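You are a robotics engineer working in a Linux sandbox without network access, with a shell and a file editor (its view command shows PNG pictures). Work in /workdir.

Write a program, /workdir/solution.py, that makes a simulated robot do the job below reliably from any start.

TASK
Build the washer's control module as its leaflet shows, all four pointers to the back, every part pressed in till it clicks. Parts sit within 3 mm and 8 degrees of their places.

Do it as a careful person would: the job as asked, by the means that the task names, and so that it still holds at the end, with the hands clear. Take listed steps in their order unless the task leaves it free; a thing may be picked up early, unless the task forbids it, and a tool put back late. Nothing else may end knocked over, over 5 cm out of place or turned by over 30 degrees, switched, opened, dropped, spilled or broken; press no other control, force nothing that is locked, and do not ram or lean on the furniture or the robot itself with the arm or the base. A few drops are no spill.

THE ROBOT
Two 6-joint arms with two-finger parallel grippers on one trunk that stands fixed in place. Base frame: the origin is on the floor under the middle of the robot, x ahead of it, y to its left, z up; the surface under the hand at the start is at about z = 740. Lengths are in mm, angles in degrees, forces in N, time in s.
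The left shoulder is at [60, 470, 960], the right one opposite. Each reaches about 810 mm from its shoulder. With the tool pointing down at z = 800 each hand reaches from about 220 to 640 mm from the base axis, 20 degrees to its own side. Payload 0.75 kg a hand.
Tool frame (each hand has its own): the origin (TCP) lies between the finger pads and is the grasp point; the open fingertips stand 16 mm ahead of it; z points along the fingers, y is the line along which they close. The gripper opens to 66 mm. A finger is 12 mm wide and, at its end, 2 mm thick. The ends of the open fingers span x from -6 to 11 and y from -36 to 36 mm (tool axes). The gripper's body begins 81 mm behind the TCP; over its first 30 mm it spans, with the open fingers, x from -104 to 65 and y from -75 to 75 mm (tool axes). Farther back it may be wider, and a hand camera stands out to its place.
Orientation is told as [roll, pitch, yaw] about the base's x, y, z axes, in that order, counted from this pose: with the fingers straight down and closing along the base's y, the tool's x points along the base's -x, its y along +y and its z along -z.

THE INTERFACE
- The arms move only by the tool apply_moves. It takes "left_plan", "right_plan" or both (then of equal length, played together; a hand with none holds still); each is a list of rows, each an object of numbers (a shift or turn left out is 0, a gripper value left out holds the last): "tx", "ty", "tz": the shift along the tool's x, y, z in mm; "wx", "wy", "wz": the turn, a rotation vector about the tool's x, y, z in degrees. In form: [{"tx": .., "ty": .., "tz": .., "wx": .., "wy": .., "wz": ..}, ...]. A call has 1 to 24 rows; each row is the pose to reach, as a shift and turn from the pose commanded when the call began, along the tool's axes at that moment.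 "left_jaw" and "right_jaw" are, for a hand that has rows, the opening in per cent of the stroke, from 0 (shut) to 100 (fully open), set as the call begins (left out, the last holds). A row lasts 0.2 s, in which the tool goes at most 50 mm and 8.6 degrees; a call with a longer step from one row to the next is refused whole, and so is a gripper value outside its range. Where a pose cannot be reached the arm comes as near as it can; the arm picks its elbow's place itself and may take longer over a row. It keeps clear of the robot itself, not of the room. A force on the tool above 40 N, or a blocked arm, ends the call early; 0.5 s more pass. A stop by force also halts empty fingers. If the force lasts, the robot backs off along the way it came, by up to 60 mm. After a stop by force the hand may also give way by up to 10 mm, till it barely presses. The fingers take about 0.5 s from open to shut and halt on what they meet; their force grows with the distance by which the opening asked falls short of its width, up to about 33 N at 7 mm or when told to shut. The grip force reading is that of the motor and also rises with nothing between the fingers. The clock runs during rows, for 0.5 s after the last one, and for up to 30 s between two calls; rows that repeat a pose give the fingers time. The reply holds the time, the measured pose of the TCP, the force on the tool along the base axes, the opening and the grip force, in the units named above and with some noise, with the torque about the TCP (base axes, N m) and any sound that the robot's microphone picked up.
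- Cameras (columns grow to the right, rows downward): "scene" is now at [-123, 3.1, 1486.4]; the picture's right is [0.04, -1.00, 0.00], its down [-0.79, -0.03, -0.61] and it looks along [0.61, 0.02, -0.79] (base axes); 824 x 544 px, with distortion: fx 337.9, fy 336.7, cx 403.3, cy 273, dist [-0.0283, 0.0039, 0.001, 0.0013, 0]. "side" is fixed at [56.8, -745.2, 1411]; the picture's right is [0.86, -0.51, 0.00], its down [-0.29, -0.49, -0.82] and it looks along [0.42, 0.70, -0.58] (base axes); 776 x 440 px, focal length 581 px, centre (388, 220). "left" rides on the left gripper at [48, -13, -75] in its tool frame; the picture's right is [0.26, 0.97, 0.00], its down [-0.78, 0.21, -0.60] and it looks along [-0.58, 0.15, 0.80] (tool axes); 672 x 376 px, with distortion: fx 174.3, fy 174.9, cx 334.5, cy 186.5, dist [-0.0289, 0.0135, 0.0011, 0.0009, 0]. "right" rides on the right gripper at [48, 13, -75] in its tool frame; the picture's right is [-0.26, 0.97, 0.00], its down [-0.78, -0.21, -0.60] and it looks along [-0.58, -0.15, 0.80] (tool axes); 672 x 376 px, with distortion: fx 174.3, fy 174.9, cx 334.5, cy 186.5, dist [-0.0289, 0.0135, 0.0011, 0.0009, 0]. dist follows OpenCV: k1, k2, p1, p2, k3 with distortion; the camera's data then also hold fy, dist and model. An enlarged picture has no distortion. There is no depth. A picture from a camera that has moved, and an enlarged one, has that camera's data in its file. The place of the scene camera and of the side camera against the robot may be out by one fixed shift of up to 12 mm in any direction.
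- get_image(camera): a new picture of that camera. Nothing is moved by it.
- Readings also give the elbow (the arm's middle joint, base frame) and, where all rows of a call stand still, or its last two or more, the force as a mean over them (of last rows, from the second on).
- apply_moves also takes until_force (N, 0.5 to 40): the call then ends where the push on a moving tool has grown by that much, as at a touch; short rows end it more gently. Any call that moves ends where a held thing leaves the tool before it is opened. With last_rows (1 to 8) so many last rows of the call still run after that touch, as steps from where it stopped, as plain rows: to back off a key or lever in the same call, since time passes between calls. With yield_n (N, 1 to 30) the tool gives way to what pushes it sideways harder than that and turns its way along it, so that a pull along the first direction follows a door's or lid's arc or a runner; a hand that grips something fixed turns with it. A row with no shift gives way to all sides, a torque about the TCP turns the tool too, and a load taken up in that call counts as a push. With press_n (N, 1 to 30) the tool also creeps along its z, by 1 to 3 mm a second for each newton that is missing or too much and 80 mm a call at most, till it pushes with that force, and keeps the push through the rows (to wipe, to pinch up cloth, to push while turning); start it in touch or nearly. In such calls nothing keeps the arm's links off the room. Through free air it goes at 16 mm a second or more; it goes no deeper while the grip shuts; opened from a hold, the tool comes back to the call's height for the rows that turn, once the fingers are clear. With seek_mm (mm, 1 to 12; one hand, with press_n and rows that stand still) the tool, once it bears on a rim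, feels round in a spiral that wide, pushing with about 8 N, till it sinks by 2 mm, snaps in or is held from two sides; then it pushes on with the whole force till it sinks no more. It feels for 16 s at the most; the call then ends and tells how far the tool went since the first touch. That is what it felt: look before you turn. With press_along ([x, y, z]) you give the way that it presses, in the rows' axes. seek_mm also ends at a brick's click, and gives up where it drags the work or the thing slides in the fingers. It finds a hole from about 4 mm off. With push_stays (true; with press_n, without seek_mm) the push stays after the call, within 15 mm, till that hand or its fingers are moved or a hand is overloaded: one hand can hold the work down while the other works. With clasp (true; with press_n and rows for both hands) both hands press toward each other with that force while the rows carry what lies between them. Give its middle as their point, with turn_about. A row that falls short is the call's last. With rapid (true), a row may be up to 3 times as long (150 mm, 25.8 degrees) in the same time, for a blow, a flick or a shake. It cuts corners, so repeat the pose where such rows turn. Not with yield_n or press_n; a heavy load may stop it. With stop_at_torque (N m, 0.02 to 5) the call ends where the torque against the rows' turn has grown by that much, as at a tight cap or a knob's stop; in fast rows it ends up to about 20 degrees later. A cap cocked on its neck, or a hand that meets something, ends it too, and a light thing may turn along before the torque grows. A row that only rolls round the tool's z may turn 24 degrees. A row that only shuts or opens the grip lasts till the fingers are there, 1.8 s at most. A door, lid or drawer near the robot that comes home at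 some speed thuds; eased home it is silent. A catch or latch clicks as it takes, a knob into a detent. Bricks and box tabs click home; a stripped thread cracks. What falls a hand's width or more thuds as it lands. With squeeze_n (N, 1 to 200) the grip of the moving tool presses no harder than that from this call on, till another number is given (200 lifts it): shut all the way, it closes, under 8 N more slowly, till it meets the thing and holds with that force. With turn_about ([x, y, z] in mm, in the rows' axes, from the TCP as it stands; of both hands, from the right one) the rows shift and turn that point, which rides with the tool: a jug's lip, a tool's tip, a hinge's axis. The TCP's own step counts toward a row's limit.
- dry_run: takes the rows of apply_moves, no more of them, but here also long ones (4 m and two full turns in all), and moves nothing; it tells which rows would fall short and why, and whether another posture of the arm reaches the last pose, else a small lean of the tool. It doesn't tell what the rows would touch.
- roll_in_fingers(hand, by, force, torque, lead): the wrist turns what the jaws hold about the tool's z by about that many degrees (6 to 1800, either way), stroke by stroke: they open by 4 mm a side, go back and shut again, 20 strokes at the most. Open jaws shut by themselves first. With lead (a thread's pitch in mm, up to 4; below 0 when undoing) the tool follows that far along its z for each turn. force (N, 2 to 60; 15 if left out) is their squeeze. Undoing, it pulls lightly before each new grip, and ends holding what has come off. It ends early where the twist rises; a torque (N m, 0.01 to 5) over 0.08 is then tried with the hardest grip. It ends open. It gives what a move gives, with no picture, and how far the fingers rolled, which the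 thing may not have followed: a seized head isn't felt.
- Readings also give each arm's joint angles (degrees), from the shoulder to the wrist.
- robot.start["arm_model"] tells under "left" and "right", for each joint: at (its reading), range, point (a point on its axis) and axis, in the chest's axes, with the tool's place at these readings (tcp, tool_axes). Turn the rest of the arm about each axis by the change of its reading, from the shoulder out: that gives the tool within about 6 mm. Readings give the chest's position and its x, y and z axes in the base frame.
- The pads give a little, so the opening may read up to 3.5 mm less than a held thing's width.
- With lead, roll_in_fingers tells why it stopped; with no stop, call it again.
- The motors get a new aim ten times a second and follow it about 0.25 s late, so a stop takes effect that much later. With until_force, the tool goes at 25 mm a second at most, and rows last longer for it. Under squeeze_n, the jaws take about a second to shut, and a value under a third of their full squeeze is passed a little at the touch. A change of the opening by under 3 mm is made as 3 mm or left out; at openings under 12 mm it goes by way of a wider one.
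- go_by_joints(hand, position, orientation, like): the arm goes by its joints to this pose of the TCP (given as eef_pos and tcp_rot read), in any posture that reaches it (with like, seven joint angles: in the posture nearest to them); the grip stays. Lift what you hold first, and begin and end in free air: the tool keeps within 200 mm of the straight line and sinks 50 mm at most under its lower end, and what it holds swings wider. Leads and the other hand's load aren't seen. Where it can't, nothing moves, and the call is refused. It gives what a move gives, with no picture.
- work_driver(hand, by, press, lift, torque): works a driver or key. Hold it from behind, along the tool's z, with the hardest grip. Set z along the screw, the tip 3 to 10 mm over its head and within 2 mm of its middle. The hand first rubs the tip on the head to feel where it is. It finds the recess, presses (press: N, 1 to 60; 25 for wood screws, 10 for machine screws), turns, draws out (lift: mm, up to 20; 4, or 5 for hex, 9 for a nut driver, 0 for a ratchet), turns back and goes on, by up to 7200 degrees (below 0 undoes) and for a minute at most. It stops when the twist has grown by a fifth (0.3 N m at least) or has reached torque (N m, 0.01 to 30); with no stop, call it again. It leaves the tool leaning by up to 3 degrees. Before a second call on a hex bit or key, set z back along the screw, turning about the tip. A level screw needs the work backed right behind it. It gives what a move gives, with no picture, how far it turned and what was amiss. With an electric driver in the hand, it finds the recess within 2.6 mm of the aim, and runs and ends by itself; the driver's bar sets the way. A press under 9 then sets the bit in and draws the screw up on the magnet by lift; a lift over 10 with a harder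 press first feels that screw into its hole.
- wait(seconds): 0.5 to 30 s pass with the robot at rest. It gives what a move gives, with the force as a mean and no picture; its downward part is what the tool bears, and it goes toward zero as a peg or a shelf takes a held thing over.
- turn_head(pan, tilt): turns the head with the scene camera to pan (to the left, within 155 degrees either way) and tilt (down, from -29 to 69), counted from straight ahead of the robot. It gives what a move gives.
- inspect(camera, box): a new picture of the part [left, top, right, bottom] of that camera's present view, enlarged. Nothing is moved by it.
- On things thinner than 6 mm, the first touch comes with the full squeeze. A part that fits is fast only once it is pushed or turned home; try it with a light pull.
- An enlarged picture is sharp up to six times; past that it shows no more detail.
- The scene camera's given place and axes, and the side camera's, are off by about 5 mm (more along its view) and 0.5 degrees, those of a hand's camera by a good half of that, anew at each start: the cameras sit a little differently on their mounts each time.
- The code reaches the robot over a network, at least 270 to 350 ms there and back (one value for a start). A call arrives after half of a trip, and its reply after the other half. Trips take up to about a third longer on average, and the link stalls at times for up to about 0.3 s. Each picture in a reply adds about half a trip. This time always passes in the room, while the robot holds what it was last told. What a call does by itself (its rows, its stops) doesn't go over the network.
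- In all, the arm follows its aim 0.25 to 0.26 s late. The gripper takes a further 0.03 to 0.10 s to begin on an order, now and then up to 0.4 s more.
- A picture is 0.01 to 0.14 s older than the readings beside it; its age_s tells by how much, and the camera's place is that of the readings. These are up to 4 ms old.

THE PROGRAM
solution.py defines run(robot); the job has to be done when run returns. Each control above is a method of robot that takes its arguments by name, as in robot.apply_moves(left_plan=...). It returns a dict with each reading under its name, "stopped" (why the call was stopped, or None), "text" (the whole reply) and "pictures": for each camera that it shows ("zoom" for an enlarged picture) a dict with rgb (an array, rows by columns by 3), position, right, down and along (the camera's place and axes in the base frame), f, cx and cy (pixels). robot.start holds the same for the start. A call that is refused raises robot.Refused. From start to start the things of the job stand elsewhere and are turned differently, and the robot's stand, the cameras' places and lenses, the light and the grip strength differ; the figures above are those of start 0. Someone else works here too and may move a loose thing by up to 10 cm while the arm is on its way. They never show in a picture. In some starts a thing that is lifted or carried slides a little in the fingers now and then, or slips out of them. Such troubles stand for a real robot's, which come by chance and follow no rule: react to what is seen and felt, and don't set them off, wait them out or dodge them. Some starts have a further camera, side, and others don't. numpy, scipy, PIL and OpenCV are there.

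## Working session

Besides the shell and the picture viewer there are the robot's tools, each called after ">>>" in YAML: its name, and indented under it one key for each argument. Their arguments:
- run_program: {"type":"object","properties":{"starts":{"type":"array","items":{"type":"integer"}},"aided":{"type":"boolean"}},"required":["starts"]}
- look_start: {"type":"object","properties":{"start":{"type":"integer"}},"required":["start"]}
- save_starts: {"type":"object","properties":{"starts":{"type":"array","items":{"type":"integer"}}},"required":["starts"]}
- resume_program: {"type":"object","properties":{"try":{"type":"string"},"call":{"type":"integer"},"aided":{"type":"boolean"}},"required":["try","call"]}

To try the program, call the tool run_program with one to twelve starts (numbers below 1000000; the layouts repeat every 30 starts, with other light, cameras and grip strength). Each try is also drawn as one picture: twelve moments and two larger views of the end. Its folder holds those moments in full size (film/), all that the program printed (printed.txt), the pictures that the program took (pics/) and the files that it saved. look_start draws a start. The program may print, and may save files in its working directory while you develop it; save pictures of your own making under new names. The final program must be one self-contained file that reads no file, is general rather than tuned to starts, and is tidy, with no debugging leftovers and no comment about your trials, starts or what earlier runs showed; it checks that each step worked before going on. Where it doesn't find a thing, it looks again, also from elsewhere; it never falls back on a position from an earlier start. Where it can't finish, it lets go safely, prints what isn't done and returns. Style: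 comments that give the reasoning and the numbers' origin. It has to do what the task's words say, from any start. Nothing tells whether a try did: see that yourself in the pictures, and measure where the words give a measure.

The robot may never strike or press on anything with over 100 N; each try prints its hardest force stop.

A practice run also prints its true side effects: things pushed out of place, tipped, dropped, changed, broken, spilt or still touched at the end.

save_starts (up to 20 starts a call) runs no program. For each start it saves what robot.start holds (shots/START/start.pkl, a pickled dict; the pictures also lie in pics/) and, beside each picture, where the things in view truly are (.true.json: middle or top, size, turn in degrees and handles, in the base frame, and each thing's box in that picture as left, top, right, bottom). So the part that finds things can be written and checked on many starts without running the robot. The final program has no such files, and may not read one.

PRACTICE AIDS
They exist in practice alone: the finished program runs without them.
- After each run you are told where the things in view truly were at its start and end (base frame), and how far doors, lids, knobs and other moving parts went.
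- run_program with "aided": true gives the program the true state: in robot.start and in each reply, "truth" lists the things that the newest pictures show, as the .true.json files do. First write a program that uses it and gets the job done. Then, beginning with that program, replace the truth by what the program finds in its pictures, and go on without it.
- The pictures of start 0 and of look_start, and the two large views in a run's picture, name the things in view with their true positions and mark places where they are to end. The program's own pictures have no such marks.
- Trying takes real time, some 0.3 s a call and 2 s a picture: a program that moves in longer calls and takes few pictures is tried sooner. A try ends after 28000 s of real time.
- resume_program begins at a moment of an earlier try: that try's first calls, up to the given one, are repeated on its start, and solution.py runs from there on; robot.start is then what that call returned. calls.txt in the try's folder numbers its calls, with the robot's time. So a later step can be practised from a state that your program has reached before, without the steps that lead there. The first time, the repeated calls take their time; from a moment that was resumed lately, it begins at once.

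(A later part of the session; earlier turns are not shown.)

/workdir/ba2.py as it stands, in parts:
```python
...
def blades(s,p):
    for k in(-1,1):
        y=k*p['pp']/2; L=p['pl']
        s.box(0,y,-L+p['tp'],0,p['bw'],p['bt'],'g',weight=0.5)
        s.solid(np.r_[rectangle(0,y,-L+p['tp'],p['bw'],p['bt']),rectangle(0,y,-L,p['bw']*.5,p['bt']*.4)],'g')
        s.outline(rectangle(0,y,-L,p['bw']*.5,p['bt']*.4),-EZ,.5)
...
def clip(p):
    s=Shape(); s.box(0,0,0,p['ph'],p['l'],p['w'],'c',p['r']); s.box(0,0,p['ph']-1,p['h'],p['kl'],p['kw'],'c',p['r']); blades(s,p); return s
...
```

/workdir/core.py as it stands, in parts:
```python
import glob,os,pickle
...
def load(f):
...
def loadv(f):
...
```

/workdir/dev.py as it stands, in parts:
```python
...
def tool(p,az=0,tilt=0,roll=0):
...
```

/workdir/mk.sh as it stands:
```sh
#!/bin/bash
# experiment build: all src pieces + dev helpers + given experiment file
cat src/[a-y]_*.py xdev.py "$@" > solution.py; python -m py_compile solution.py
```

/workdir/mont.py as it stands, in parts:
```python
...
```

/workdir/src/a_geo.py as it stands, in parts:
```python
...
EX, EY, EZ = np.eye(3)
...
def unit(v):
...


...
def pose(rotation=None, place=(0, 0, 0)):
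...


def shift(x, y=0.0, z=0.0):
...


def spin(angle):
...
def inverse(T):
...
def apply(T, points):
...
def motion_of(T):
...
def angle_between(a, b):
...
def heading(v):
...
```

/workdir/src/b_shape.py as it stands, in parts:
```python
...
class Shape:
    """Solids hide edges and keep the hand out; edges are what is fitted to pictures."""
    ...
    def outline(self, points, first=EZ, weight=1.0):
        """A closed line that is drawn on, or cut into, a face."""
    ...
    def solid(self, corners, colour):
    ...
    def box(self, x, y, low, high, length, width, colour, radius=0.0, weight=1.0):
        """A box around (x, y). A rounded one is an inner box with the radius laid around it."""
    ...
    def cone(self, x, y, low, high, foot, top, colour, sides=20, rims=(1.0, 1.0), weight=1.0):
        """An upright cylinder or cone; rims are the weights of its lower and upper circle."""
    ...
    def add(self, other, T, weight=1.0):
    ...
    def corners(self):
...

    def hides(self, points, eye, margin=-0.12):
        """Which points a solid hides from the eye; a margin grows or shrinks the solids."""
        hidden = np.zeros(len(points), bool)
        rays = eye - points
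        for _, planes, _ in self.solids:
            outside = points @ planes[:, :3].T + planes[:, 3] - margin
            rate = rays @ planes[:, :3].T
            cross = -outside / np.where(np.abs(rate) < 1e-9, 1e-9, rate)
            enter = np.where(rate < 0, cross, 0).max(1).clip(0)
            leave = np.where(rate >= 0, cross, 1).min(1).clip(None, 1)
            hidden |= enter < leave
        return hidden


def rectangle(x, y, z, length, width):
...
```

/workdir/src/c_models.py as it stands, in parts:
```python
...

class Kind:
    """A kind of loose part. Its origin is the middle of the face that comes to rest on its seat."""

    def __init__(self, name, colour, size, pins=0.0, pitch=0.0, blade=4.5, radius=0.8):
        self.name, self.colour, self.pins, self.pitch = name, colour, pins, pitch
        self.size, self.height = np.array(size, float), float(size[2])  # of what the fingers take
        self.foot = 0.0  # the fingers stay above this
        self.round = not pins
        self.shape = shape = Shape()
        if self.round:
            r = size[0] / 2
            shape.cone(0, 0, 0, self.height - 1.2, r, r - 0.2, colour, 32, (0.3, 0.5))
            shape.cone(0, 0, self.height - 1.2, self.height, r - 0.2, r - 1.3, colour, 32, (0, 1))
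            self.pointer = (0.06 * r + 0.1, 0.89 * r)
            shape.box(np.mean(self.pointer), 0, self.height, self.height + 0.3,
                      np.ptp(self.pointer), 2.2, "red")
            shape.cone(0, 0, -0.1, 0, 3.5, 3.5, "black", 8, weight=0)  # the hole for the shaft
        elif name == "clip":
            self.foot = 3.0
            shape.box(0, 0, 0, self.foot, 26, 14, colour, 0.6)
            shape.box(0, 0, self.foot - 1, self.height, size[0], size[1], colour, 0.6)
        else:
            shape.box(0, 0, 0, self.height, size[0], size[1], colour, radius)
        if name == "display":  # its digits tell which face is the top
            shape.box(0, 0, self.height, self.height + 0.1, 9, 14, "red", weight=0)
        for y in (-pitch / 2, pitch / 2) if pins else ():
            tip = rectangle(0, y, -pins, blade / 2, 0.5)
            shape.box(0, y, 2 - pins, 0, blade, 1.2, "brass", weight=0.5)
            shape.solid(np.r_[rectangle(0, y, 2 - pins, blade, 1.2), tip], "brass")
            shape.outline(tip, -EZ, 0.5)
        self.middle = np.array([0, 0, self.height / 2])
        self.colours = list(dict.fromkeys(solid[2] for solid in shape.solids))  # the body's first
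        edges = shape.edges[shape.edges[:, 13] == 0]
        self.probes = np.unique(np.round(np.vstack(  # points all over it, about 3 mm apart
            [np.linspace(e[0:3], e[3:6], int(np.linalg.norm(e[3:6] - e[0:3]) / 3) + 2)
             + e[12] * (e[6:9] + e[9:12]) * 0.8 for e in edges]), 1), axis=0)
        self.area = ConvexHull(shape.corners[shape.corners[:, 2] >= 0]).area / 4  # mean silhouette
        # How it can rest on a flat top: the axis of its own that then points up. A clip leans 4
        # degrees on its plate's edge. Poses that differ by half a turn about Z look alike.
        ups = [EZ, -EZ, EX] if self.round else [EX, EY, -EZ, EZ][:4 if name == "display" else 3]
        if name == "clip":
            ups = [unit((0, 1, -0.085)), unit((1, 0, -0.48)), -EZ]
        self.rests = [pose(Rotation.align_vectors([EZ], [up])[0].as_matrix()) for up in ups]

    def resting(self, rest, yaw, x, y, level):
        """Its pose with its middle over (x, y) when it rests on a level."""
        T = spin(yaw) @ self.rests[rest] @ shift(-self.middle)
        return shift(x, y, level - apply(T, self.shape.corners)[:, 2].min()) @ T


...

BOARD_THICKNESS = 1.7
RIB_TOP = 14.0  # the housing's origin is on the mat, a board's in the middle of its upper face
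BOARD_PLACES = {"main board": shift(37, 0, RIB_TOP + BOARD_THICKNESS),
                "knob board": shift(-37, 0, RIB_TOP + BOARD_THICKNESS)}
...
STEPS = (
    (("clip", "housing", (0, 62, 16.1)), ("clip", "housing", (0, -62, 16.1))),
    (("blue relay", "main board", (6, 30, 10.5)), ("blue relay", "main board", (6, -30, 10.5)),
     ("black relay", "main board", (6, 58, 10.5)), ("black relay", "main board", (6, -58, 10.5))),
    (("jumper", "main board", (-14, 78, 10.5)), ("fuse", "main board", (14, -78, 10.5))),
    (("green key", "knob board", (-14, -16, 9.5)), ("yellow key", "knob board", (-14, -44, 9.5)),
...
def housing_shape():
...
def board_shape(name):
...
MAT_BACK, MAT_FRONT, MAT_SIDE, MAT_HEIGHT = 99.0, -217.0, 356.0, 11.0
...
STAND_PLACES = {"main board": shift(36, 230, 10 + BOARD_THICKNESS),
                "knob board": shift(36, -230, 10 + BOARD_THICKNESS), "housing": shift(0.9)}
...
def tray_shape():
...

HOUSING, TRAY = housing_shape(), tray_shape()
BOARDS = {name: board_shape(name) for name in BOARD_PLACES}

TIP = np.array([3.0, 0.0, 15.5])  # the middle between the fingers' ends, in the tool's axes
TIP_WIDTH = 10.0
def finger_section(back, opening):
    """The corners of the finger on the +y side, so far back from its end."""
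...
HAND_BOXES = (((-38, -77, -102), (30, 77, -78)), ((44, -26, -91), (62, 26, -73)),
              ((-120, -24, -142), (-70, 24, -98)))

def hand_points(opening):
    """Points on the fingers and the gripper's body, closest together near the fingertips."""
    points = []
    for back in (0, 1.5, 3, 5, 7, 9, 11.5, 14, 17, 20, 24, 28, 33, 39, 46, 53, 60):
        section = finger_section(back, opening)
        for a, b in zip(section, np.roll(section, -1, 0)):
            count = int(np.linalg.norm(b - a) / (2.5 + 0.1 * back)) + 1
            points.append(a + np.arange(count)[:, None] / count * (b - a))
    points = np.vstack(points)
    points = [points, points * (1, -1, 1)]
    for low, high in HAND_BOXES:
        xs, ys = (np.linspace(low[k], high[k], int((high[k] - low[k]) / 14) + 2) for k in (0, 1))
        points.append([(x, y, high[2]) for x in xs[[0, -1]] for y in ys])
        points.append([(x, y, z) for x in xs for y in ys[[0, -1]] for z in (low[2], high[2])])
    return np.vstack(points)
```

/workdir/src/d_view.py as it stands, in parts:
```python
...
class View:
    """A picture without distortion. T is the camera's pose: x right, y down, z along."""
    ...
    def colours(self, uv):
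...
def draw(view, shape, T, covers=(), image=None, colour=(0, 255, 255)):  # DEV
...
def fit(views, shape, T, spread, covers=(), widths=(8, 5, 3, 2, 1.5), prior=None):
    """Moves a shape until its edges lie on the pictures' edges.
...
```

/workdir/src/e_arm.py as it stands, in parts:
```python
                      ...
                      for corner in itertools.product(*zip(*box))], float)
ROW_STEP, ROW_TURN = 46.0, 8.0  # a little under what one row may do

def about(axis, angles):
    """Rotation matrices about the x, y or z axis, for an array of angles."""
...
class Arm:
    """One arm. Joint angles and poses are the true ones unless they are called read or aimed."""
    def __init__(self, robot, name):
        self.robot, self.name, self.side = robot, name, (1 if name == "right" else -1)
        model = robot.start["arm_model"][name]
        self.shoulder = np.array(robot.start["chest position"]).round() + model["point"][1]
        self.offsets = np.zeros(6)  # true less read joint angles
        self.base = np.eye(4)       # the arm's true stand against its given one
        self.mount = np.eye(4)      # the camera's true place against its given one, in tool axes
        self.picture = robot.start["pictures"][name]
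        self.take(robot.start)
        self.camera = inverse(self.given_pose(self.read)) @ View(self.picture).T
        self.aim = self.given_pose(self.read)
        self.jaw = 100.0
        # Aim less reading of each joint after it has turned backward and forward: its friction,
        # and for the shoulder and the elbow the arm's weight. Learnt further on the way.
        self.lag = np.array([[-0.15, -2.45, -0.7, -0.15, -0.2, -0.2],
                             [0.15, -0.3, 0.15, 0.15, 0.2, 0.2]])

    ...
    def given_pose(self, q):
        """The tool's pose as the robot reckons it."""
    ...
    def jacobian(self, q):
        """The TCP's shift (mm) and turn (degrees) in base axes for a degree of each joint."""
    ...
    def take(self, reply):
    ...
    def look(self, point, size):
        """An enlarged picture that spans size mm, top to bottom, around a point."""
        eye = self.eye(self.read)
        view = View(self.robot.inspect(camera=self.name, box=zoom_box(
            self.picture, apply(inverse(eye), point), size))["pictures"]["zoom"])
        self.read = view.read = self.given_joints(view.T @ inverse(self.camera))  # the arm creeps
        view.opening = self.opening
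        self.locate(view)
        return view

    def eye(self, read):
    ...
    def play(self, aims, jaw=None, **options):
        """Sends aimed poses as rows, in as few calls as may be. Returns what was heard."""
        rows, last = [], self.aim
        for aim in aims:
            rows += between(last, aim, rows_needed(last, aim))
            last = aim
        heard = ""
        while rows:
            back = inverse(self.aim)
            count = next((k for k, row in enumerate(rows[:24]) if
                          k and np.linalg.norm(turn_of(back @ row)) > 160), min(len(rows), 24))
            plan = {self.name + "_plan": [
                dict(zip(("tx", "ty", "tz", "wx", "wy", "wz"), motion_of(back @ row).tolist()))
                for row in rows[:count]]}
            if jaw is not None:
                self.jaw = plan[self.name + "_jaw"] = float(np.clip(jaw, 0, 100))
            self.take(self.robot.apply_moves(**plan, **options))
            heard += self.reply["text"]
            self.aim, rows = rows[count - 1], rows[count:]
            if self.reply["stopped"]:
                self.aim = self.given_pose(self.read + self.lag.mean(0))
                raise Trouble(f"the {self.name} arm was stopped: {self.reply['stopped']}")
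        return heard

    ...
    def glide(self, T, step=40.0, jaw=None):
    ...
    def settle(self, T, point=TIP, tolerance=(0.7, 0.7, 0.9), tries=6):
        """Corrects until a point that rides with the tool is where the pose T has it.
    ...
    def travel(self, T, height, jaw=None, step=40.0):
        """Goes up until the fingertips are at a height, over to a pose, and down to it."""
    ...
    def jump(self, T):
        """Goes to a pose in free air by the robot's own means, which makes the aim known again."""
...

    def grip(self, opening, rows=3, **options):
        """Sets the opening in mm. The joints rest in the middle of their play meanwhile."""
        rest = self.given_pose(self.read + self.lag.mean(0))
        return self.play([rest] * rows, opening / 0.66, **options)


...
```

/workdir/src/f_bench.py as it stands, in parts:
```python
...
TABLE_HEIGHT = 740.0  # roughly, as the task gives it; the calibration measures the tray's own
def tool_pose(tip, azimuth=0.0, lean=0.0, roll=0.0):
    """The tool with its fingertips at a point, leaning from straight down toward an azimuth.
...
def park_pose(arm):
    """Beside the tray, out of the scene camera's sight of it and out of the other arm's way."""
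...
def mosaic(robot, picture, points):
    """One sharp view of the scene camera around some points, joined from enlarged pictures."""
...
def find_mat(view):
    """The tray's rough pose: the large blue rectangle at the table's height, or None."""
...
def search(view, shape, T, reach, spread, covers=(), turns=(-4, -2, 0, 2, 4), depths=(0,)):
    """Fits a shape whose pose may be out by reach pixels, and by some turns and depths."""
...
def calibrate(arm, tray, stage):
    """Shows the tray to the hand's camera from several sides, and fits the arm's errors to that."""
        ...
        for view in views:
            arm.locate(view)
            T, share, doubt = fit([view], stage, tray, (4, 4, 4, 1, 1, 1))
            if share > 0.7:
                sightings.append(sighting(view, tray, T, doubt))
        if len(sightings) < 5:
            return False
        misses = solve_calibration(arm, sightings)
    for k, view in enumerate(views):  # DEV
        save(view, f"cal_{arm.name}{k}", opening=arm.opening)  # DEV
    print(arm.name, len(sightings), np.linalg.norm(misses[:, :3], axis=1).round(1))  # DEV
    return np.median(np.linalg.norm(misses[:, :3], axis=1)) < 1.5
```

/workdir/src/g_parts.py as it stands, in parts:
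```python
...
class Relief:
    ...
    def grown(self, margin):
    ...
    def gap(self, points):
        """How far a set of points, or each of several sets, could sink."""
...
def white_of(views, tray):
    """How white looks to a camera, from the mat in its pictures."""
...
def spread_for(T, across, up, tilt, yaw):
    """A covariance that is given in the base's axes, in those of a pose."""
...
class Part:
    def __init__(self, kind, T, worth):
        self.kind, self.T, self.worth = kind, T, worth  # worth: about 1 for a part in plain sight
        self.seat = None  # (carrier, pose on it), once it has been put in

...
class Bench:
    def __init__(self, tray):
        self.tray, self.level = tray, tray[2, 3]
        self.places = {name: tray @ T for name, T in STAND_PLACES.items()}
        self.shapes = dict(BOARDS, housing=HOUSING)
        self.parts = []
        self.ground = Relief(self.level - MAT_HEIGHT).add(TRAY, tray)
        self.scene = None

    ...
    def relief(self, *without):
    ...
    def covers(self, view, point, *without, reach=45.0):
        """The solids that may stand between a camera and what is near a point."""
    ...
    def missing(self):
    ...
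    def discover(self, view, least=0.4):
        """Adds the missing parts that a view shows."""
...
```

```bash
cd /workdir && cp -r src src_ctx3 && python - <<'E'
import re
s=open('src/c_models.py').read()
a=s.index('class Kind:'); b=s.index('BOARD_THICKNESS = 1.7')
new='''class Kind:
    """A kind of thing. Handles are the boxes on it, as (middle, size), that the fingers may take.

    A loose part's origin is the middle of the face that comes to rest on its seat."""

    def __init__(self, name, shape, handles, pins=0.0, pitch=0.0, ups=(EZ,), round=False):
        self.name, self.shape, self.pins, self.pitch, self.round = name, shape, pins, pitch, round
        self.handles = [(np.array(middle, float), np.array(size, float)) for middle, size in handles]
        self.height = self.handles[0][0][2] + self.handles[0][1][2] / 2
        self.middle = np.array([0, 0, self.height / 2])
        self.colours = list(dict.fromkeys(solid[2] for solid in shape.solids))
        self.colour = self.colours[0]
        edges = shape.edges[shape.edges[:, 13] == 0]
        self.probes = np.unique(np.round(np.vstack(  # points all over it, about 3 mm apart
            [np.linspace(e[0:3], e[3:6], int(np.linalg.norm(e[3:6] - e[0:3]) / 3) + 2)
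             + e[12] * (e[6:9] + e[9:12]) * 0.8 for e in edges]), 1), axis=0)
        self.area = ConvexHull(shape.corners[shape.corners[:, 2] >= 0]).area / 4  # mean silhouette
        # How it can rest on a flat top, by the axis that then points up; the usual way first.
        self.rests = [pose(Rotation.align_vectors([EZ], [up])[0].as_matrix()) for up in ups]

    def resting(self, rest, yaw, x, y, level):
        """Its pose with its middle over (x, y) when it rests on a level."""
        T = spin(yaw) @ self.rests[rest] @ shift(-self.middle)
        return shift(x, y, level - apply(T, self.shape.corners)[:, 2].min()) @ T


def knob_kind(name, width, height=18.5):
    shape, r = Shape(), width / 2
    shape.cone(0, 0, 0, height - 1.2, r, r - 0.2, "white", 32, (0.3, 0.5))
    shape.cone(0, 0, height - 1.2, height, r - 0.2, r - 1.3, "white", 32, (0, 1))
    shape.box(0.475 * r, 0, height, height + 0.3, 0.83 * r, 2.2, "red")  # the pointer
    shape.cone(0, 0, -0.1, 0, 3.5, 3.5, "black", 8, weight=0)            # the hole for the shaft
    return Kind(name, shape, [((0, 0, height / 2), (width, width, height))], ups=(EZ, -EZ, EX),
                round=True)


def plug_kind(name, colour, size, pins=7.0, pitch=7.0, radius=0.8):
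    """A box on two blades. Two poses that differ by half a turn about Z look and fit alike."""
    shape, (length, width, height) = Shape(), size
    foot, ups, blade = 0.0, [EX, EY, -EZ], (4.5 if pitch < 8 else 5.5)
    if name == "clip":  # its plate makes it lean when it lies
        foot, ups = 3.0, [unit((0, 1, -0.085)), unit((1, 0, -0.48)), -EZ]
        shape.box(0, 0, 0, foot, 26, 14, colour, radius)
    shape.box(0, 0, max(foot - 1, 0), height, length, width, colour, radius)
    if name == "display":  # it can stand on its blades, and its digits tell which face is the top
        ups.insert(0, EZ)
        shape.box(0, 0, height, height + 0.1, 9, 14, "red", weight=0)
    for y in (-pitch / 2, pitch / 2):
        tip = rectangle(0, y, -pins, blade / 2, 0.5)
        shape.box(0, y, 2 - pins, 0, blade, 1.2, "brass", weight=0.5)
        shape.solid(np.r_[rectangle(0, y, 2 - pins, blade, 1.2), tip], "brass")
        shape.outline(tip, -EZ, 0.5)
    return Kind(name, shape, [((0, 0, (foot + height) / 2), (length, width, height - foot))],
                pins, pitch, ups)


KINDS = {kind.name: kind for kind in (
    plug_kind("clip", "cream", (12, 11, 17), radius=0.6),
    plug_kind("black relay", "black", (16, 20, 20), 8, 10),
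    plug_kind("blue relay", "blue", (16, 20, 20), 8, 10),
    plug_kind("jumper", "red", (12, 15, 15)),
    plug_kind("fuse", "orange", (10, 15, 17)),
    plug_kind("display", "black", (20, 28, 13), 8, 12),
    plug_kind("green key", "green", (13, 18, 11), radius=1.8),
    plug_kind("yellow key", "yellow", (13, 18, 11), radius=1.8),
    plug_kind("blue key", "blue", (13, 18, 11), radius=1.8),
    knob_kind("dial", 38),
    knob_kind("knob", 21))}

'''
s=s[:a]+new+s[b:]
s=s.replace('''HOUSING, TRAY = housing_shape(), tray_shape()
BOARDS = {name: board_shape(name) for name in BOARD_PLACES}
''','''TRAY = tray_shape()
# The boards are taken by the transformer and the display's socket, the housing by a clip's socket
# or a rib.
CARRIERS = {kind.name: kind for kind in (
    Kind("housing", housing_shape(), [((0, y, 11.2), (15, 15, 9.8)) for y in (-62, 62)]
         + [((-50, y, 10.1), (22, 6, 7.8)) for y in (-62, 0, 62)]),
    Kind("main board", board_shape("main board"), [((0, 0, 11), (26, 22, 22))]),
    Kind("knob board", board_shape("knob board"), [((2, 16, 5.25), (21, 21, 10.5))]))}
''')
a=s.index('def hand_points(opening):')
s=s[:a]+'''def hand_outline():
    """Points on the shut hand, densest at the fingertips, and which way each moves as it opens."""
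    finger, body = [], []
    for back in (0, 2, 4.5, 7, 10, 13, 17, 22, 28, 35, 43, 52, 60):
        section = finger_section(back, 0)
        for a, b in zip(section, np.roll(section, -1, 0)):
            count = int(np.linalg.norm(b - a) / (3.4 + 0.16 * back)) + 1
            finger += list(a + np.arange(count)[:, None] / count * (b - a))
    for low, high in HAND_BOXES:
        xs, ys = (np.linspace(low[k], high[k], int((high[k] - low[k]) / 14) + 2) for k in (0, 1))
        body += [(x, y, high[2]) for x in xs[[0, -1]] for y in ys]
        body += [(x, y, high[2]) for x in xs[1:-1] for y in ys[[0, -1]]]
        body += [(x, y, low[2]) for x in xs[[0, -1]] for y in ys[[0, -1]]]
    sides = np.repeat([1.0, -1.0, 0.0], [len(finger), len(finger), len(body)])
    return np.vstack([finger, np.multiply(finger, (1, -1, 1)), body]), sides


HAND_POINTS, HAND_SIDES = hand_outline()


def hand_points(opening):
    return HAND_POINTS + np.outer(HAND_SIDES, EY) * opening / 2
'''
open('src/c_models.py','w').write(s)

s=open('src/b_shape.py').read()
s=s.replace('''    def hides(self''','''    def holds(self, points, margin):
        """Which points lie within a margin of a solid."""
        return np.any([(points @ planes[:, :3].T + planes[:, 3]).max(-1) < margin
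                       for _, planes, _ in self.solids], axis=0)

    def hides(self''')
open('src/b_shape.py','w').write(s)

s=open('src/g_parts.py').read()
s=s.replace('''    def __init__(self, kind, T, worth):''','''    def __init__(self, kind, T, worth=1.0):''')
s=s.replace('''        self.places = {name: tray @ T for name, T in STAND_PLACES.items()}
        self.shapes = dict(BOARDS, housing=HOUSING)
''','''        self.carriers = {name: Part(kind, tray @ STAND_PLACES[name])
                         for name, kind in CARRIERS.items()}
''')
s=s.replace('''        return [(TRAY, self.tray)] \\
            + [(self.shapes[name], T) for name, T in self.places.items() if name not in without] \\
            + [(part.kind.shape, part.T) for part in self.parts if part not in without]
''','''        return [(TRAY, self.tray)] + [(part.kind.shape, part.T) for part in
                                      [*self.carriers.values(), *self.parts] if part not in without]
''')
open('src/g_parts.py','w').write(s)
E
cat > src/h_plan.py <<'E'


# ---------------------------------------------------------------------------------------------
# Planning: which arm takes a part how, and where it is set down on the way if one grasp won't do.
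# Costs are in one unit throughout; a whole extra move costs MOVE_COST.
# ---------------------------------------------------------------------------------------------

MOVE_COST = 7.0
NARROW, WIDE = 1.6, 4.0  # the air beside each finger in a tight place, and where there is room
KEY_POINTS = np.r_[np.flatnonzero(HAND_POINTS[:, 2] == TIP[2])[::3],
                   np.flatnonzero(HAND_SIDES == 0)[::7]]


class Room:
    """A relief with safety margins: small for the fingers, larger for the hand's body."""

    def __init__(self, relief):
        self.relief = relief
        self.tight, self.easy, self.body = (relief.grown(margin) for margin in (1, 2, 7))


class Grasps:
    """Ways to hold a thing: the tool's poses in its axes, the widths, and how poor each hold is."""

    def __init__(self, poses, widths, costs):
        self.poses, self.widths, self.costs = (np.array(a, float) for a in (poses, widths, costs))

    def points(self, tools, index, air, which=np.s_[:]):
        """The hand's points at some of the grasps, with air beside each finger."""
        spread = (self.widths[index, None] / 2 + air) * HAND_SIDES[which]
        return HAND_POINTS[which] @ np.swapaxes(tools[index, :3, :3], 1, 2) \
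            + tools[index, None, :3, 3] + spread[..., None] * tools[index, None, :3, 1]

    def prices(self, arms, T, room):
        """What it costs each arm to use each grasp on the thing at pose T; infinite if it can't."""
        tools = T @ self.poses
        prices = np.full((len(arms), len(tools)), np.inf)
        live = np.flatnonzero((tools[:, 2, 2] < -0.55) & (np.abs(tools[:, 2, 1]) < 0.6))
        live = live[room.relief.gap(self.points(tools, live, NARROW, KEY_POINTS)) > 0]
        strain = np.array([arm.strain(tools[live]) for arm in arms])
        reached = np.isfinite(strain).any(0)
        live, strain = live[reached], strain[:, reached]
        if not len(live):
            return prices
        strain = (strain + [arm.strain(shift(0, 0, 70) @ tools[live]) for arm in arms]) / 2
        fingers = HAND_SIDES != 0
        tight = room.tight.gap(self.points(tools, live, NARROW, fingers))
        easy = room.easy.gap(self.points(tools, live, WIDE, fingers))
        body = room.body.gap(self.points(tools, live, 0, ~fingers))
        cost = 0.5 * (3 - easy).clip(0, 4) + 1.0 * (2 - tight).clip(0, 2) \
            + 0.25 * (12 - body).clip(0) + 3 * (1 + tools[live, 2, 2])
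        prices[:, live] = np.where((tight > 0.6) & (body > 3), strain + cost, np.inf)
        return prices


def grasps_of(kind):
    """The fingers touch with their last few millimetres, so these must lie well on the faces."""
    poses, widths, costs = [], [], []
    edge = np.linspace(-0.5, 0.5, 9) * TIP_WIDTH
    leans = range(-175, 181, 5) if kind.name in KINDS else range(-50, 51, 5)
    for middle, size in kind.handles:
        for azimuth in range(0, 180, 15 if kind.round else 90):
            length, width = size[:2] if azimuth < 90 else size[1::-1]
            us, zs = (np.linspace(-1, 1, int(side / 5) * 2 - 1) * (side / 2 - 3.5).clip(0)
                      for side in (length, size[2]))
            for lean, u, z in itertools.product(leans, [0] if kind.round else us, zs):
                c, s = np.cos(np.radians(lean)), np.sin(np.radians(lean))
                inset = np.minimum(length / 2 - np.abs(u + edge * c),
                                   size[2] / 2 - np.abs(z + edge * s))
                held = np.mean((inset / 3.5).clip(0, 1))
                # The deeper the fingers go, the more of their pads bears on the faces.
                deep = np.mean((np.abs(u - np.arange(12) * s) < length / 2)
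                               & (np.abs(z + np.arange(12) * c) < size[2] / 2))
                for roll in (0, 180) if held > 0.6 and deep > 0.3 else ():
                    tip = middle + about(2, azimuth) @ (u, 0, z)
                    poses.append(tool_pose(tip, azimuth, lean, roll))
                    widths.append(width)
                    costs.append(5 * (1 - held) + 1.5 * (1 - deep))
    every = Grasps(poses, widths, costs)
    near = (HAND_SIDES != 0) & (HAND_POINTS[:, 2] > -10)
    index = np.arange(len(poses))
    for air in (1.0, WIDE):  # the fingers must miss the rest of the thing
        index = index[~np.concatenate(
            [kind.shape.holds(every.points(every.poses, chunk, air, near), 0.8).any(1)
             for chunk in np.array_split(index, len(index) // 200 + 1)])]
    return Grasps(every.poses[index], every.widths[index], every.costs[index])
E
python - <<'E'
import sys,time; sys.path.insert(0,'/workdir')
from core import *
print(len(HAND_POINTS),len(KEY_POINTS))
for k in [*KINDS.values(),*CARRIERS.values()]:
    t=time.time(); g=grasps_of(k); print(k.name,len(g.poses),np.unique(g.widths),g.costs.min().round(2),'%.1f s'%(time.time()-t))
E
```

```text
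370 17
clip 858 [11. 12.] 0.69 0.3 s
black relay 11616 [16. 20.] 0.0 1.7 s
blue relay 11616 [16. 20.] 0.0 1.5 s
jumper 5280 [12. 15.] 0.13 0.7 s
fuse 4828 [10. 15.] 0.0 0.8 s
display 6432 [20. 28.] 0.25 1.2 s
green key 2976 [13. 18.] 0.5 0.5 s
yellow key 2976 [13. 18.] 0.5 0.5 s
blue key 2976 [13. 18.] 0.5 0.5 s
dial 7172 [38.] 0.0 1.6 s
knob 7160 [21.] 0.0 1.4 s
housing 668 [ 6. 15.] 0.87 0.6 s
main board 1913 [22.] 0.0 0.8 s
knob board 1393 [21.] 0.62 0.5 s
```

```bash
cd /workdir && cat > xdev.py <<'E'
import pickle, time, os, re, json, glob
np.set_printoptions(precision=2,suppress=True,linewidth=200)
def save(view,name,**extra):
    cv2.imwrite(name+'.png',view.rgb[...,::-1])
    pickle.dump(dict({k:v for k,v in vars(view).items() if k not in('rgb','image','covers')},**extra),open(name+'.vw','wb'))
def loadv(f):
    v=View.__new__(View); vars(v).update(pickle.load(open(f+'.vw','rb'))); v.rgb=cv2.imread(f+'.png')[...,::-1].copy()
    v.image=cv2.GaussianBlur(v.rgb.astype(np.float32),(0,0),0.8); v.covers=[]
    return v
class Tap:
    """counts calls"""
    def __init__(self,robot,n=0): self.robot=robot; self.n=n; self.start=robot.start; self.Refused=robot.Refused; self.clock=0
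    def __getattr__(self,name):
        f=getattr(self.robot,name)
        def call(**k):
            self.n+=1; r=f(**k); self.clock=r.get('clock',self.clock); self.truth=r.get('truth',getattr(self,'truth',None) if 'truth' in vars(self) else None); return r
        return call
def start_number():
    m=re.search(r'start(\d+)',os.getcwd()); return int(m.group(1)) if m else -1
SHOT=[0]
def shot(view,label,*things):
    im=None
    for shape,T in things: im=draw(view,shape,T,view.covers,im)
    SHOT[0]+=1
    cv2.imwrite('s%03d_%s.jpg'%(SHOT[0],label.replace(' ','_')),view.rgb[...,::-1] if im is None else im)
E
cat > x_setup.py <<'E'
def setup(robot,cal=True):
    os.makedirs('/workdir/cache',exist_ok=True); cf='/workdir/cache/%d.pkl'%start_number()
    arms=[Arm(robot,n) for n in('left','right')]
    for a in arms: a.jump(park_pose(a))
    robot.turn_head(pan=0,tilt=50)
    pic=robot.get_image(camera='scene')['pictures']['scene']
    tray=find_mat(View(pic))
    view=mosaic(robot,pic,apply(tray,rectangle(-55,0,0,480,900)))
    stage=Shape().add(TRAY,np.eye(4))
    for n,k in CARRIERS.items(): stage.add(k.shape,STAND_PLACES[n])
    if os.path.exists(cf):
        tray,view.T,cals=pickle.load(open(cf,'rb'))
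        for a,c in zip(arms,cals): a.offsets,a.mount,a.base,a.lag,a.white=c
    else:
        tray,share,_=search(view,stage,tray,60,[8,8,8,.7,.7,2],turns=(-1,0,1),depths=(-12,0,12)); print('tray',motion_of(tray),share)
        level=shift(*tray[:2,3],TABLE_HEIGHT+MAT_HEIGHT)@spin(heading(tray[:3,0])); view.T=level@inverse(tray)@view.T; tray=level
        for a in arms:
            print(calibrate(a,tray,stage),a.offsets,motion_of(a.mount))
            a.travel(park_pose(a),tray[2,3]+85)
        pickle.dump((tray,view.T,[(a.offsets,a.mount,a.base,a.lag,a.white) for a in arms]),open(cf,'wb'))
    view.white=white_of([view],tray)
    save(view,'scene',tray=tray)
    return arms,tray,view
E
python - <<'E'
s=open('/workdir/src/e_arm.py').read()
s=s.replace('''        self.jaw = 100.0
''','''        self.white = np.full(3, 200.0)  # how white looks to its camera
''')
s=s.replace("self.jaw = plan[self.name","plan[self.name")
s=s.replace("        view.opening = self.opening\n","        view.opening, view.white = self.opening, self.white\n")
s=s.replace('''    def grip(self''','''    def press(self, forces, way=-EZ):
        """Pushes along a way with one force after the other, for a row each, from where it rests.

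        The joints give like springs, so each is aimed ahead by what its share of the force needs.
        Aiming the tool straight down instead would push sideways nearly as hard."""
        torque = self.jacobian(self.q)[:3].T @ way * 180 / np.pi / 1000
        lag = self.lag.mean(0) + (self.lag[1] - self.lag[0]) / 2 * np.clip(torque / 0.02, -1, 1)
        return self.play([self.given_pose(self.read + lag + JOINT_GIVE * torque * force)
                          for force in forces])

    def grip(self''')
s=s.replace('''ROW_STEP, ROW_TURN =''','''JOINT_GIVE = np.array([0.3, 0.2, 0.2, 0.5, 0.25, 0.5])  # degrees per N m, measured by pressing
ROW_STEP, ROW_TURN =''')
open('/workdir/src/e_arm.py','w').write(s)
s=open('/workdir/src/f_bench.py').read()
s=s.replace('''    for k, view in enumerate(views):  # DEV
        save(view, f"cal_{arm.name}{k}", opening=arm.opening)  # DEV
''','''    arm.white = white_of(views, tray)
''')
open('/workdir/src/f_bench.py','w').write(s)
E
cat > exp.py <<'E'
GR={}
def gr(kind):
    if kind.name not in GR: GR[kind.name]=grasps_of(kind)
    return GR[kind.name]
def tell(arm,label):
    print('%3d %s: open %.1f F %s'%(arm.robot.n,label,arm.opening,arm.force.round(0)), re.findall(r'(?:sound|heard|microphone)[^\n]*',arm.reply['text']))
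def choose(arms,bench,part,goals):
    g=gr(part.kind); room=Room(bench.relief(part))
    here=g.prices(arms,part.T,room); ends=np.array([g.prices(arms,T,room) for T in goals])
    total=here+g.costs+ends
    e,a,k=np.unravel_index(total.argmin(),total.shape)
    print('plan',part.kind.name,arms[a].name,'%.1f'%total.min(),'lean %.0f %.0f'%(angle_between((part.T@g.poses[k])[:3,2],-EZ),angle_between((goals[e]@g.poses[k])[:3,2],-EZ)),'tip',apply(g.poses[k],TIP),g.widths[k])
    return (arms[a],g.poses[k],g.widths[k],goals[e]) if np.isfinite(total.min()) else None
def pick(arm,bench,part,G,width):
    kind=part.kind; high=bench.level+80
    arm.travel(shift(0,0,35)@part.T@G,high,(width+8)/.66)
    size=70 if kind.name in KINDS else 160
    view=arm.look(part.middle,size)
    T,share,_=fit([view],kind.shape,part.T,spread_for(part.T,2,.7,1,4),bench.covers(view,part.middle,part))
    print('hover',share.round(2),motion_of(inverse(part.T)@T)); shot(view,'hover',(kind.shape,T)); part.T=T
    arm.glide(shift(0,0,14)@T@G); ok=arm.settle(shift(0,0,14)@T@G)
    arm.glide(T@G,5); ok2=arm.settle(T@G,tolerance=(1.5,1.5,1),tries=2)
    print('at',ok,ok2,apply(arm.T,TIP)-apply(T@G,TIP))
    view=arm.look(part.middle,size); shot(view,'open',(kind.shape,T))
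    arm.grip(0,4); tell(arm,'shut'); G1=inverse(T)@arm.T
    arm.glide(shift(0,0,30)@arm.T,10)
    G2=in_hand(arm,part,G1)
    return G2
def in_hand(arm,part,G,label='held'):
    kind=part.kind; T=arm.T@inverse(G)
    view=arm.look(apply(T,kind.middle),70 if kind.name in KINDS else 160); T=view.tool@inverse(G)
    T2,share,_=fit([view],kind.shape,T,(2,2,2,4,4,4))
    print(label,share.round(2),motion_of(inverse(T)@T2),'open %.1f'%arm.opening); shot(view,label,(kind.shape,T2))
    return inverse(T2)@view.tool
def insert(arm,bench,part,G,carrier,seat,entry):
    kind=part.kind
    arm.travel(shift(0,0,entry+14)@carrier.T@seat@G,bench.level+85)
    G=in_hand(arm,part,G,'held2')
    view=arm.look(apply(carrier.T,seat[:3,3]),120); held=view.tool@inverse(G)
    T,share,_=fit([view],carrier.kind.shape,carrier.T,(2,2,1,.5,.5,1.5),[(kind.shape,held,1.)])
    print('carrier',share.round(2),motion_of(inverse(carrier.T)@T)); shot(view,'carrier',(carrier.kind.shape,T),(kind.shape,held)); carrier.T=T
    goal=T@seat@G; point=apply(inverse(G),(0,0,-kind.pins))
    arm.glide(shift(0,0,entry+2.5)@goal); ok=arm.settle(shift(0,0,entry+2.5)@goal,point,(.6,.6,1.2))
    def where(): return motion_of(inverse(T@seat)@arm.T@inverse(G))
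    print('above',ok,where())
    arm.glide(goal,2); tell(arm,'down'); print(where())
    view=arm.look(apply(T,seat[:3,3]),70 if kind.name in KINDS else 160); shot(view,'down',(kind.shape,T@seat))
    for F in (5,12,20,28):
        h=arm.press([F]*4); tell(arm,'press %d'%F); print(where())
        if 'click' in h: print(h); break
    arm.grip(0,2); G=in_hand(arm,part,G,'pressed'); print(where())
    arm.grip(arm.opening+6,3); tell(arm,'open')
    arm.glide(shift(0,0,35)@arm.T,8)
    part.T=T@seat
    view=arm.look(part.middle,70 if kind.name in KINDS else 160)
    T2,share,_=fit([view],kind.shape,part.T,(2,2,2,4,4,4),bench.covers(view,part.middle,part)); print('seated',share.round(2),motion_of(inverse(part.T)@T2)); shot(view,'seated',(kind.shape,T2))
def run(robot):
    robot=Tap(robot)
    arms,tray,view=setup(robot)
    bench=Bench(tray); bench.discover(view); print('missing',dict(bench.missing()))
    done=0
    for name,on,place in [STEPS[1][0],STEPS[4][0],STEPS[3][1],STEPS[4][3],STEPS[2][0]]:
        carrier=bench.carriers[on]
        for part in [p for p in bench.parts if p.kind.name==name]:
            seats=[shift(place)]+([] if part.kind.round else [shift(place)@spin(180)])
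            plan=choose(arms,bench,part,[carrier.T@s for s in seats])
            if plan is None: continue
            arm,G,width,goal=plan; seat=inverse(carrier.T)@goal
            try:
                G=pick(arm,bench,part,G,width)
                insert(arm,bench,part,G,carrier,seat,part.kind.pins or 14.3)
            except Trouble as e: print('TROUBLE',e); return
            arm.travel(park_pose(arm),bench.level+85); done+=1
            break
        if done==3: break
E
./mk.sh x_setup.py exp.py
```

```text
(no output)
```

>>> run_program:
  starts: [0,4]

```text
start 0: the program ran to its end; ended at 330 s after 149 calls; force stops 0; side effects: none; picture: runs/014_start0/film.png
truly, at the start (base frame, mm): nylon clip middle [368.0, -73.0, 758.0], turned 99.0 degrees; nylon clip middle [350.0, -167.0, 758.0], turned -19.0 degrees; main circuit board middle [556.0, 200.0, 773.0], turned -90.0 degrees; knob circuit board middle [556.0, -260.0, 772.0], turned -90.0 degrees; black relay middle [639.0, 232.0, 750.0], turned -58.0 degrees; blue relay middle [504.0, 265.0, 759.0], turned 170.0 degrees; blue relay middle [490.0, 90.0, 759.0], turned -159.0 degrees; black relay middle [435.0, 116.0, 759.0], turned -97.0 degrees; jumper plug middle [340.0, 236.0, 757.0], turned -84.0 degrees; plug-in fuse middle [372.0, 289.0, 756.0], turned -90.0 degrees; cycle dial middle [429.0, -364.0, 760.0], turned -112.0 degrees; option knob middle [375.0, -219.0, 760.0], turned -175.0 degrees; option knob middle [387.0, -32.0, 760.0], turned -58.0 degrees; option knob middle [352.0, -261.0, 760.0], turned 57.0 degrees; display module middle [335.0, 53.0, 761.0], turned -4.0 degrees; green key middle [634.0, -160.0, 748.0], turned -82.0 degrees
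truly, at the end (base frame, mm): nylon clip middle [368.0, -73.0, 758.0], turned 99.0 degrees; nylon clip middle [350.0, -167.0, 758.0], turned -19.0 degrees; main circuit board middle [556.0, 199.0, 773.0], turned -90.0 degrees; knob circuit board middle [553.0, -262.0, 772.0], turned -93.0 degrees; black relay middle [639.0, 232.0, 750.0], turned -58.0 degrees; blue relay middle [560.0, 230.0, 783.0], turned 88.0 degrees; blue relay middle [490.0, 90.0, 759.0], turned -159.0 degrees; black relay middle [435.0, 116.0, 759.0], turned -97.0 degrees; jumper plug middle [340.0, 236.0, 757.0], turned -84.0 degrees; plug-in fuse middle [372.0, 289.0, 756.0], turned -90.0 degrees; cycle dial middle [558.0, -206.0, 779.0], turned -103.0 degrees; option knob middle [464.0, -179.0, 760.0], turned -174.0 degrees; option knob middle [387.0, -32.0, 760.0], turned -58.0 degrees; option knob middle [564.0, -306.0, 779.0], turned -93.0 degrees; display module middle [335.0, 53.0, 761.0], turned -4.0 degrees; green key middle [634.0, -160.0, 748.0], turned -82.0 degrees
   1.02  5.82 -0.02  0.36 -0.31]
 74 press 12: open 18.5 F [ 5. -2. 12.] []
[-1.07  0.88  5.28 -0.09  0.25 -0.34]
 75 press 20: open 18.5 F [ 6. -2. 15.] []
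[-0.16  0.46  4.27  0.3   0.19  0.  ]
 76 press 28: open 18.5 F [ 3. -3. 22.] []
[ 2.95  0.08  1.65  0.35 -0.21  0.2 ]
pressed 0.95 [-1.01 -0.65  2.44 -1.94  4.64  0.52] open 18.5
[ 2.46 -1.4   4.03 -1.24  4.25  0.59]
 79 open: open 24.4 F [ 1. -0. -2.] []
seated 0.7 [-0.44  0.14 -0.33  1.29 -5.77 -1.1 ]
plan knob right 0.0 lean 0 0 tip [0.  0.  3.5] 21.0
hover 0.86 [ 0.07 -0.22  1.39 -0.25 -0.89 -0.47]
at True True [0.37 0.37 0.59]
 92 shut: open 19.9 F [-2. -1.  0.] []
held 0.93 [ 0.72 -0.49  1.11 -0.16 -0.11  0.43] open 19.9
held2 0.92 [-0.16  0.14  0.23  0.23  0.14 -0.07] open 19.9
carrier 0.91 [ 0.   -0.18 -0.13  0.17  0.2   0.05]
above False [-0.87 -0.3  13.87  0.02  0.36  0.2 ]
106 down: open 19.9 F [-5. -2.  8.] []
[-1.09 -0.9   3.59 -0.16  0.24 -0.14]
108 press 5: open 19.9 F [ 6.  2. 14.] []
[-0.75 -0.79  3.28 -0.16  0.14 -0.14]
109 press 12: open 19.9 F [ 5.  1. 17.] []
[-0.85 -0.99  2.78 -0.15  0.14 -0.13]
110 press 20: open 19.9 F [ 2.  1. 20.] ['heard: snap']
[-1.05 -1.18  1.68 -0.15  0.15 -0.13]
111 press 28: open 19.9 F [ 7.  3. 22.] []
[-2.5  -1.23 -1.23 -0.04  0.25 -0.2 ]
pressed 0.94 [ 1.02  0.04  3.36 -0.02 -1.02 -0.12] open 19.9
[-2.12 -1.45  2.74 -0.18 -0.7  -0.28]
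114 open: open 25.8 F [-2. -1. -1.] []
seated 0.87 [-1.99 -1.28  3.43 -0.27 -1.02 -0.43]
plan yellow key left inf lean 5 175 tip [-3.   0.   3.5] 18.0
plan dial right 0.0 lean 1 0 tip [0.  0.  3.5] 38.0
hover 0.68 [-0.72 -0.08  1.26  0.86  0.75 -1.88]
at True True [-0.2   0.42  0.25]
125 shut: open 36.7 F [-2.  1.  0.] []
held 0.74 [-1.39 -0.05  0.06  0.01  0.02 -0.54] open 36.7
held2 0.73 [ 0.15  0.   -0.4  -0.33 -0.23  0.42] open 36.7
carrier 0.98 [-1.05 -1.1  -0.38 -0.15  0.11 -0.76]
above False [-0.73 -0.47 14.72 -0.08  0.08  0.19]
138 down: open 36.7 F [-5. -2.  9.] []
[ 0.04  0.24  2.7   0.04  0.09 -0.25]
140 press 5: open 36.7 F [-7. -3.  9.] []
[ 0.08  0.24  2.56 -0.15  0.35 -0.16]
141 press 12: open 36.7 F [ 7.  3. 17.] ['heard: snap']
[ 0.17  0.19  1.09 -0.31  0.2  -0.06]
142 press 20: open 36.7 F [-0.  0. 18.] []
[-0.16 -0.32 -1.4  -0.37  0.09  0.16]
143 press 28: open 36.4 F [ 8.  3. 21.] []
[-1.83 -1.44 -5.43 -0.61  0.25  0.59]
pressed 0.36 [0.43 1.93 0.23 1.79 0.59 0.82] open 36.4
[ 0.13  0.29 -4.55  1.01  0.95  1.47]
146 open: open 42.3 F [-8. -4.  1.] []
seated 0.63 [ 0.56 -1.31  5.18  4.31  1.35 -0.53]

start 4: the program ran to its end; ended at 296 s after 120 calls; force stops 0; side effects: none; picture: runs/014_start4/film.png
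truly, at the start (base frame, mm): nylon clip middle [381.0, -311.0, 758.0], turned 158.0 degrees; nylon clip middle [330.0, -231.0, 758.0], turned -167.0 degrees; main circuit board middle [556.0, 200.0, 773.0], turned -90.0 degrees; knob circuit board middle [556.0, -260.0, 772.0], turned -90.0 degrees; black relay middle [376.0, 70.0, 759.0], turned -95.0 degrees; blue relay middle [505.0, 300.0, 759.0], turned 104.0 degrees; blue relay middle [421.0, 57.0, 759.0], turned 1.0 degrees; black relay middle [355.0, 151.0, 759.0], turned -97.0 degrees; jumper plug middle [309.0, 142.0, 757.0], turned 23.0 degrees; plug-in fuse middle [447.0, 354.0, 745.0], turned 66.0 degrees; cycle dial middle [406.0, -136.0, 760.0], turned 118.0 degrees; option knob middle [450.0, -242.0, 760.0], turned 104.0 degrees; option knob middle [321.0, -372.0, 760.0], turned -72.0 degrees; option knob middle [428.0, -360.0, 760.0], turned -74.0 degrees; display module middle [312.0, 34.0, 761.0], turned -17.0 degrees; green key middle [384.0, -206.0, 757.0], turned -48.0 degrees
truly, at the end (base frame, mm): nylon clip middle [381.0, -311.0, 758.0], turned 158.0 degrees; nylon clip middle [330.0, -231.0, 758.0], turned -167.0 degrees; main circuit board middle [556.0, 200.0, 773.0], turned -90.0 degrees; knob circuit board middle [553.0, -262.0, 772.0], turned -92.0 degrees; black relay middle [376.0, 70.0, 759.0], turned -95.0 degrees; blue relay middle [505.0, 300.0, 759.0], turned 104.0 degrees; blue relay middle [421.0, 57.0, 759.0], turned 1.0 degrees; black relay middle [355.0, 151.0, 759.0], turned -97.0 degrees; jumper plug middle [309.0, 142.0, 757.0], turned 23.0 degrees; plug-in fuse middle [447.0, 354.0, 745.0], turned 66.0 degrees; cycle dial middle [557.0, -206.0, 779.0],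 turned -90.0 degrees; option knob middle [450.0, -242.0, 760.0], turned 104.0 degrees; option knob middle [321.0, -372.0, 760.0], turned -72.0 degrees; option knob middle [565.0, -306.0, 779.0], turned -89.0 degrees; display module middle [312.0, 34.0, 761.0], turned -17.0 degrees; green key middle [384.0, -206.0, 757.0], turned -49.0 degrees

left 8 [0.2 0.5 0.7 0.3 1.9 0.3 0.7 0. ]
True [ 0.14  0.05 -0.01 -1.19  3.19  0.35] [-3.25  2.02  4.44 -0.14 -0.12 -0.01]
right 8 [0.4 0.2 0.9 0.3 0.4 0.4 0.6 0.4]
True [-0.77 -0.   -0.58  3.37  1.97 -1.67] [-3.   -4.03 -2.9  -0.08 -0.02 -0.03]
missing {'display': 1}
plan blue relay left inf lean 85 175 tip [-4.5  0.   3.5] 20.0
plan blue relay left inf lean 85 175 tip [-4.5  0.   3.5] 20.0
plan knob right 0.0 lean 0 0 tip [0.   0.   6.38] 21.0
hover 0.87 [-0.23  0.1   1.68  0.12 -0.63 -2.21]
at True True [-0.55 -0.39  0.72]
 61 shut: open 20.1 F [ 1. -0. -1.] []
held 0.93 [-0.8   1.45 -0.02  0.02  0.41  0.06] open 20.1
held2 0.93 [ 0.01 -0.03 -0.23  0.03  0.23  0.15] open 20.1
carrier 0.92 [-0.28 -0.12 -0.09  0.18  0.28 -0.03]
above False [-0.98  0.45 14.96 -0.14  0.34  0.14]
 74 down: open 20.1 F [-5. -3. 14.] []
[ 2.09  0.06  9.58 -0.18 -0.47  0.16]
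 76 press 5: open 20.1 F [-2.  0.  8.] []
[ 2.24  0.29  9.77 -0.08 -0.58  0.15]
 77 press 12: open 20.1 F [ 6.  2. 19.] []
[ 2.13  0.04  9.36 -0.18 -0.57  0.15]
 78 press 20: open 20.1 F [ 6.  3. 17.] ['heard: snap']
[-3.73 -1.46 -1.08 -0.49  0.62  0.12]
 79 press 28: open 19.8 F [10.  3. 23.] []
[-4.69 -1.72 -3.38 -0.4   0.62  0.1 ]
pressed 0.6 [ 1.14 -0.02  4.54  0.12 -6.17  0.59] open 19.8
[-3.95 -1.49  1.95 -0.28 -5.51  0.8 ]
 82 open: open 25.7 F [ 2.  1. -0.] []
seated 0.89 [-4.29 -1.37  3.08 -0.36 -1.26  0.95]
plan yellow key left inf lean 85 175 tip [-3.   0.   3.5] 18.0
plan dial right 0.0 lean 1 0 tip [0.  0.  3.5] 38.0
hover 0.88 [ 0.31 -0.02  1.53 -0.61 -1.18 -0.11]
at True True [0.24 0.14 0.38]
 94 shut: open 37.0 F [-2. -2. -1.] []
held 0.88 [ 1.12  0.05 -0.15 -0.36 -0.03 -0.17] open 37.0
held2 0.91 [-0.23  0.11 -0.19  0.3   0.77 -0.09] open 37.0
carrier 0.49 [-0.22 -0.59 -0.05  0.06 -0.25 -0.36]
above False [-1.9  -0.83 12.71 -0.27  0.45 -0.09]
109 down: open 37.0 F [-4. -2.  7.] []
[-0.65 -0.24  2.45 -0.1   0.13 -0.06]
111 press 5: open 37.0 F [ 8.  4. 14.] []
[-0.4  -0.32  2.04 -0.    0.03 -0.07]
112 press 12: open 37.0 F [ 8.  7. 18.] ['heard: snap']
[-0.95 -0.55  0.72 -0.01 -0.07 -0.1 ]
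113 press 20: open 37.0 F [ 8.  5. 23.] []
[-1.13 -0.71  0.33  0.09 -0.08 -0.  ]
114 press 28: open 37.0 F [ 5.  4. 22.] []
[-2.83 -0.89 -3.94  0.18  0.01 -0.04]
pressed 0.77 [ 1.6   0.06  5.36 -0.34 -5.15  0.18] open 37.0
[-1.49 -0.81  1.97 -0.23 -5.12  0.22]
117 open: open 42.9 F [ 5.  2. -1.] []
seated 0.92 [-1.52 -0.75  1.95 -0.23 -1.17  0.16]
plan jumper left inf lean 85 175 tip [-2.5  0.   3.5] 15.0
```

```bash
cd /workdir && head -32 runs/014_start0/printed.txt; python mont.py tmp/o.png 3 660 runs/014_start0/s00[1-9]*.jpg
```

```text
tray [519.59 -40.2  741.03  -0.31   0.26   0.03] 0.9300578311770038
left 8 [0.1 0.4 0.7 0.7 1.5 0.2 0.7 0.6]
True [ 0.91  0.18 -0.24 -3.09  0.46 -0.56] [ 0.71  3.56 -1.02 -0.1   0.17  0.01]
right 8 [0.6 0.2 1.1 0.2 0.6 0.4 0.8 0.6]
True [ 0.99  0.26 -0.03 -2.69  2.39  2.07] [-2.78 -0.23  3.91  0.13  0.17  0.03]
missing {'black relay': 1}
plan blue relay left 5.2 lean 45 45 tip [ 2.25  0.   14.33] 20.0
hover 0.96 [-0.65  0.66 -1.31  0.73 -0.4  -0.31]
at True True [-0.64 -0.97 -0.35]
 60 shut: open 18.5 F [ 4.  0. -1.] []
held 0.95 [-0.04  0.32  1.7  -1.01  0.24  0.43] open 18.5
held2 0.97 [-0.12 -0.6  -0.29 -2.14 -0.43  1.13] open 18.5
carrier 0.97 [-0.46 -0.21  0.34 -0.07 -0.03  0.02]
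above True [-0.35  0.03 10.94 -0.17 -0.24  0.1 ]
 71 down: open 18.5 F [-4.  2.  8.] []
[-2.04  0.93  6.27  0.05  0.47 -0.18]
 73 press 5: open 18.5 F [ 5. -2.  8.] []
[-1.4   1.02  5.82 -0.02  0.36 -0.31]
 74 press 12: open 18.5 F [ 5. -2. 12.] []
[-1.07  0.88  5.28 -0.09  0.25 -0.34]
 75 press 20: open 18.5 F [ 6. -2. 15.] []
[-0.16  0.46  4.27  0.3   0.19  0.  ]
 76 press 28: open 18.5 F [ 3. -3. 22.] []
[ 2.95  0.08  1.65  0.35 -0.21  0.2 ]
pressed 0.95 [-1.01 -0.65  2.44 -1.94  4.64  0.52] open 18.5
[ 2.46 -1.4   4.03 -1.24  4.25  0.59]
 79 open: open 24.4 F [ 1. -0. -2.] []
seated 0.7 [-0.44  0.14 -0.33  1.29 -5.77 -1.1 ]
plan knob right 0.0 lean 0 0 tip [0.  0.  3.5] 21.0
hover 0.86 [ 0.07 -0.22  1.39 -0.25 -0.89 -0.47]
at True True [0.37 0.37 0.59]
 92 shut: open 19.9 F [-2. -1.  0.] []
```

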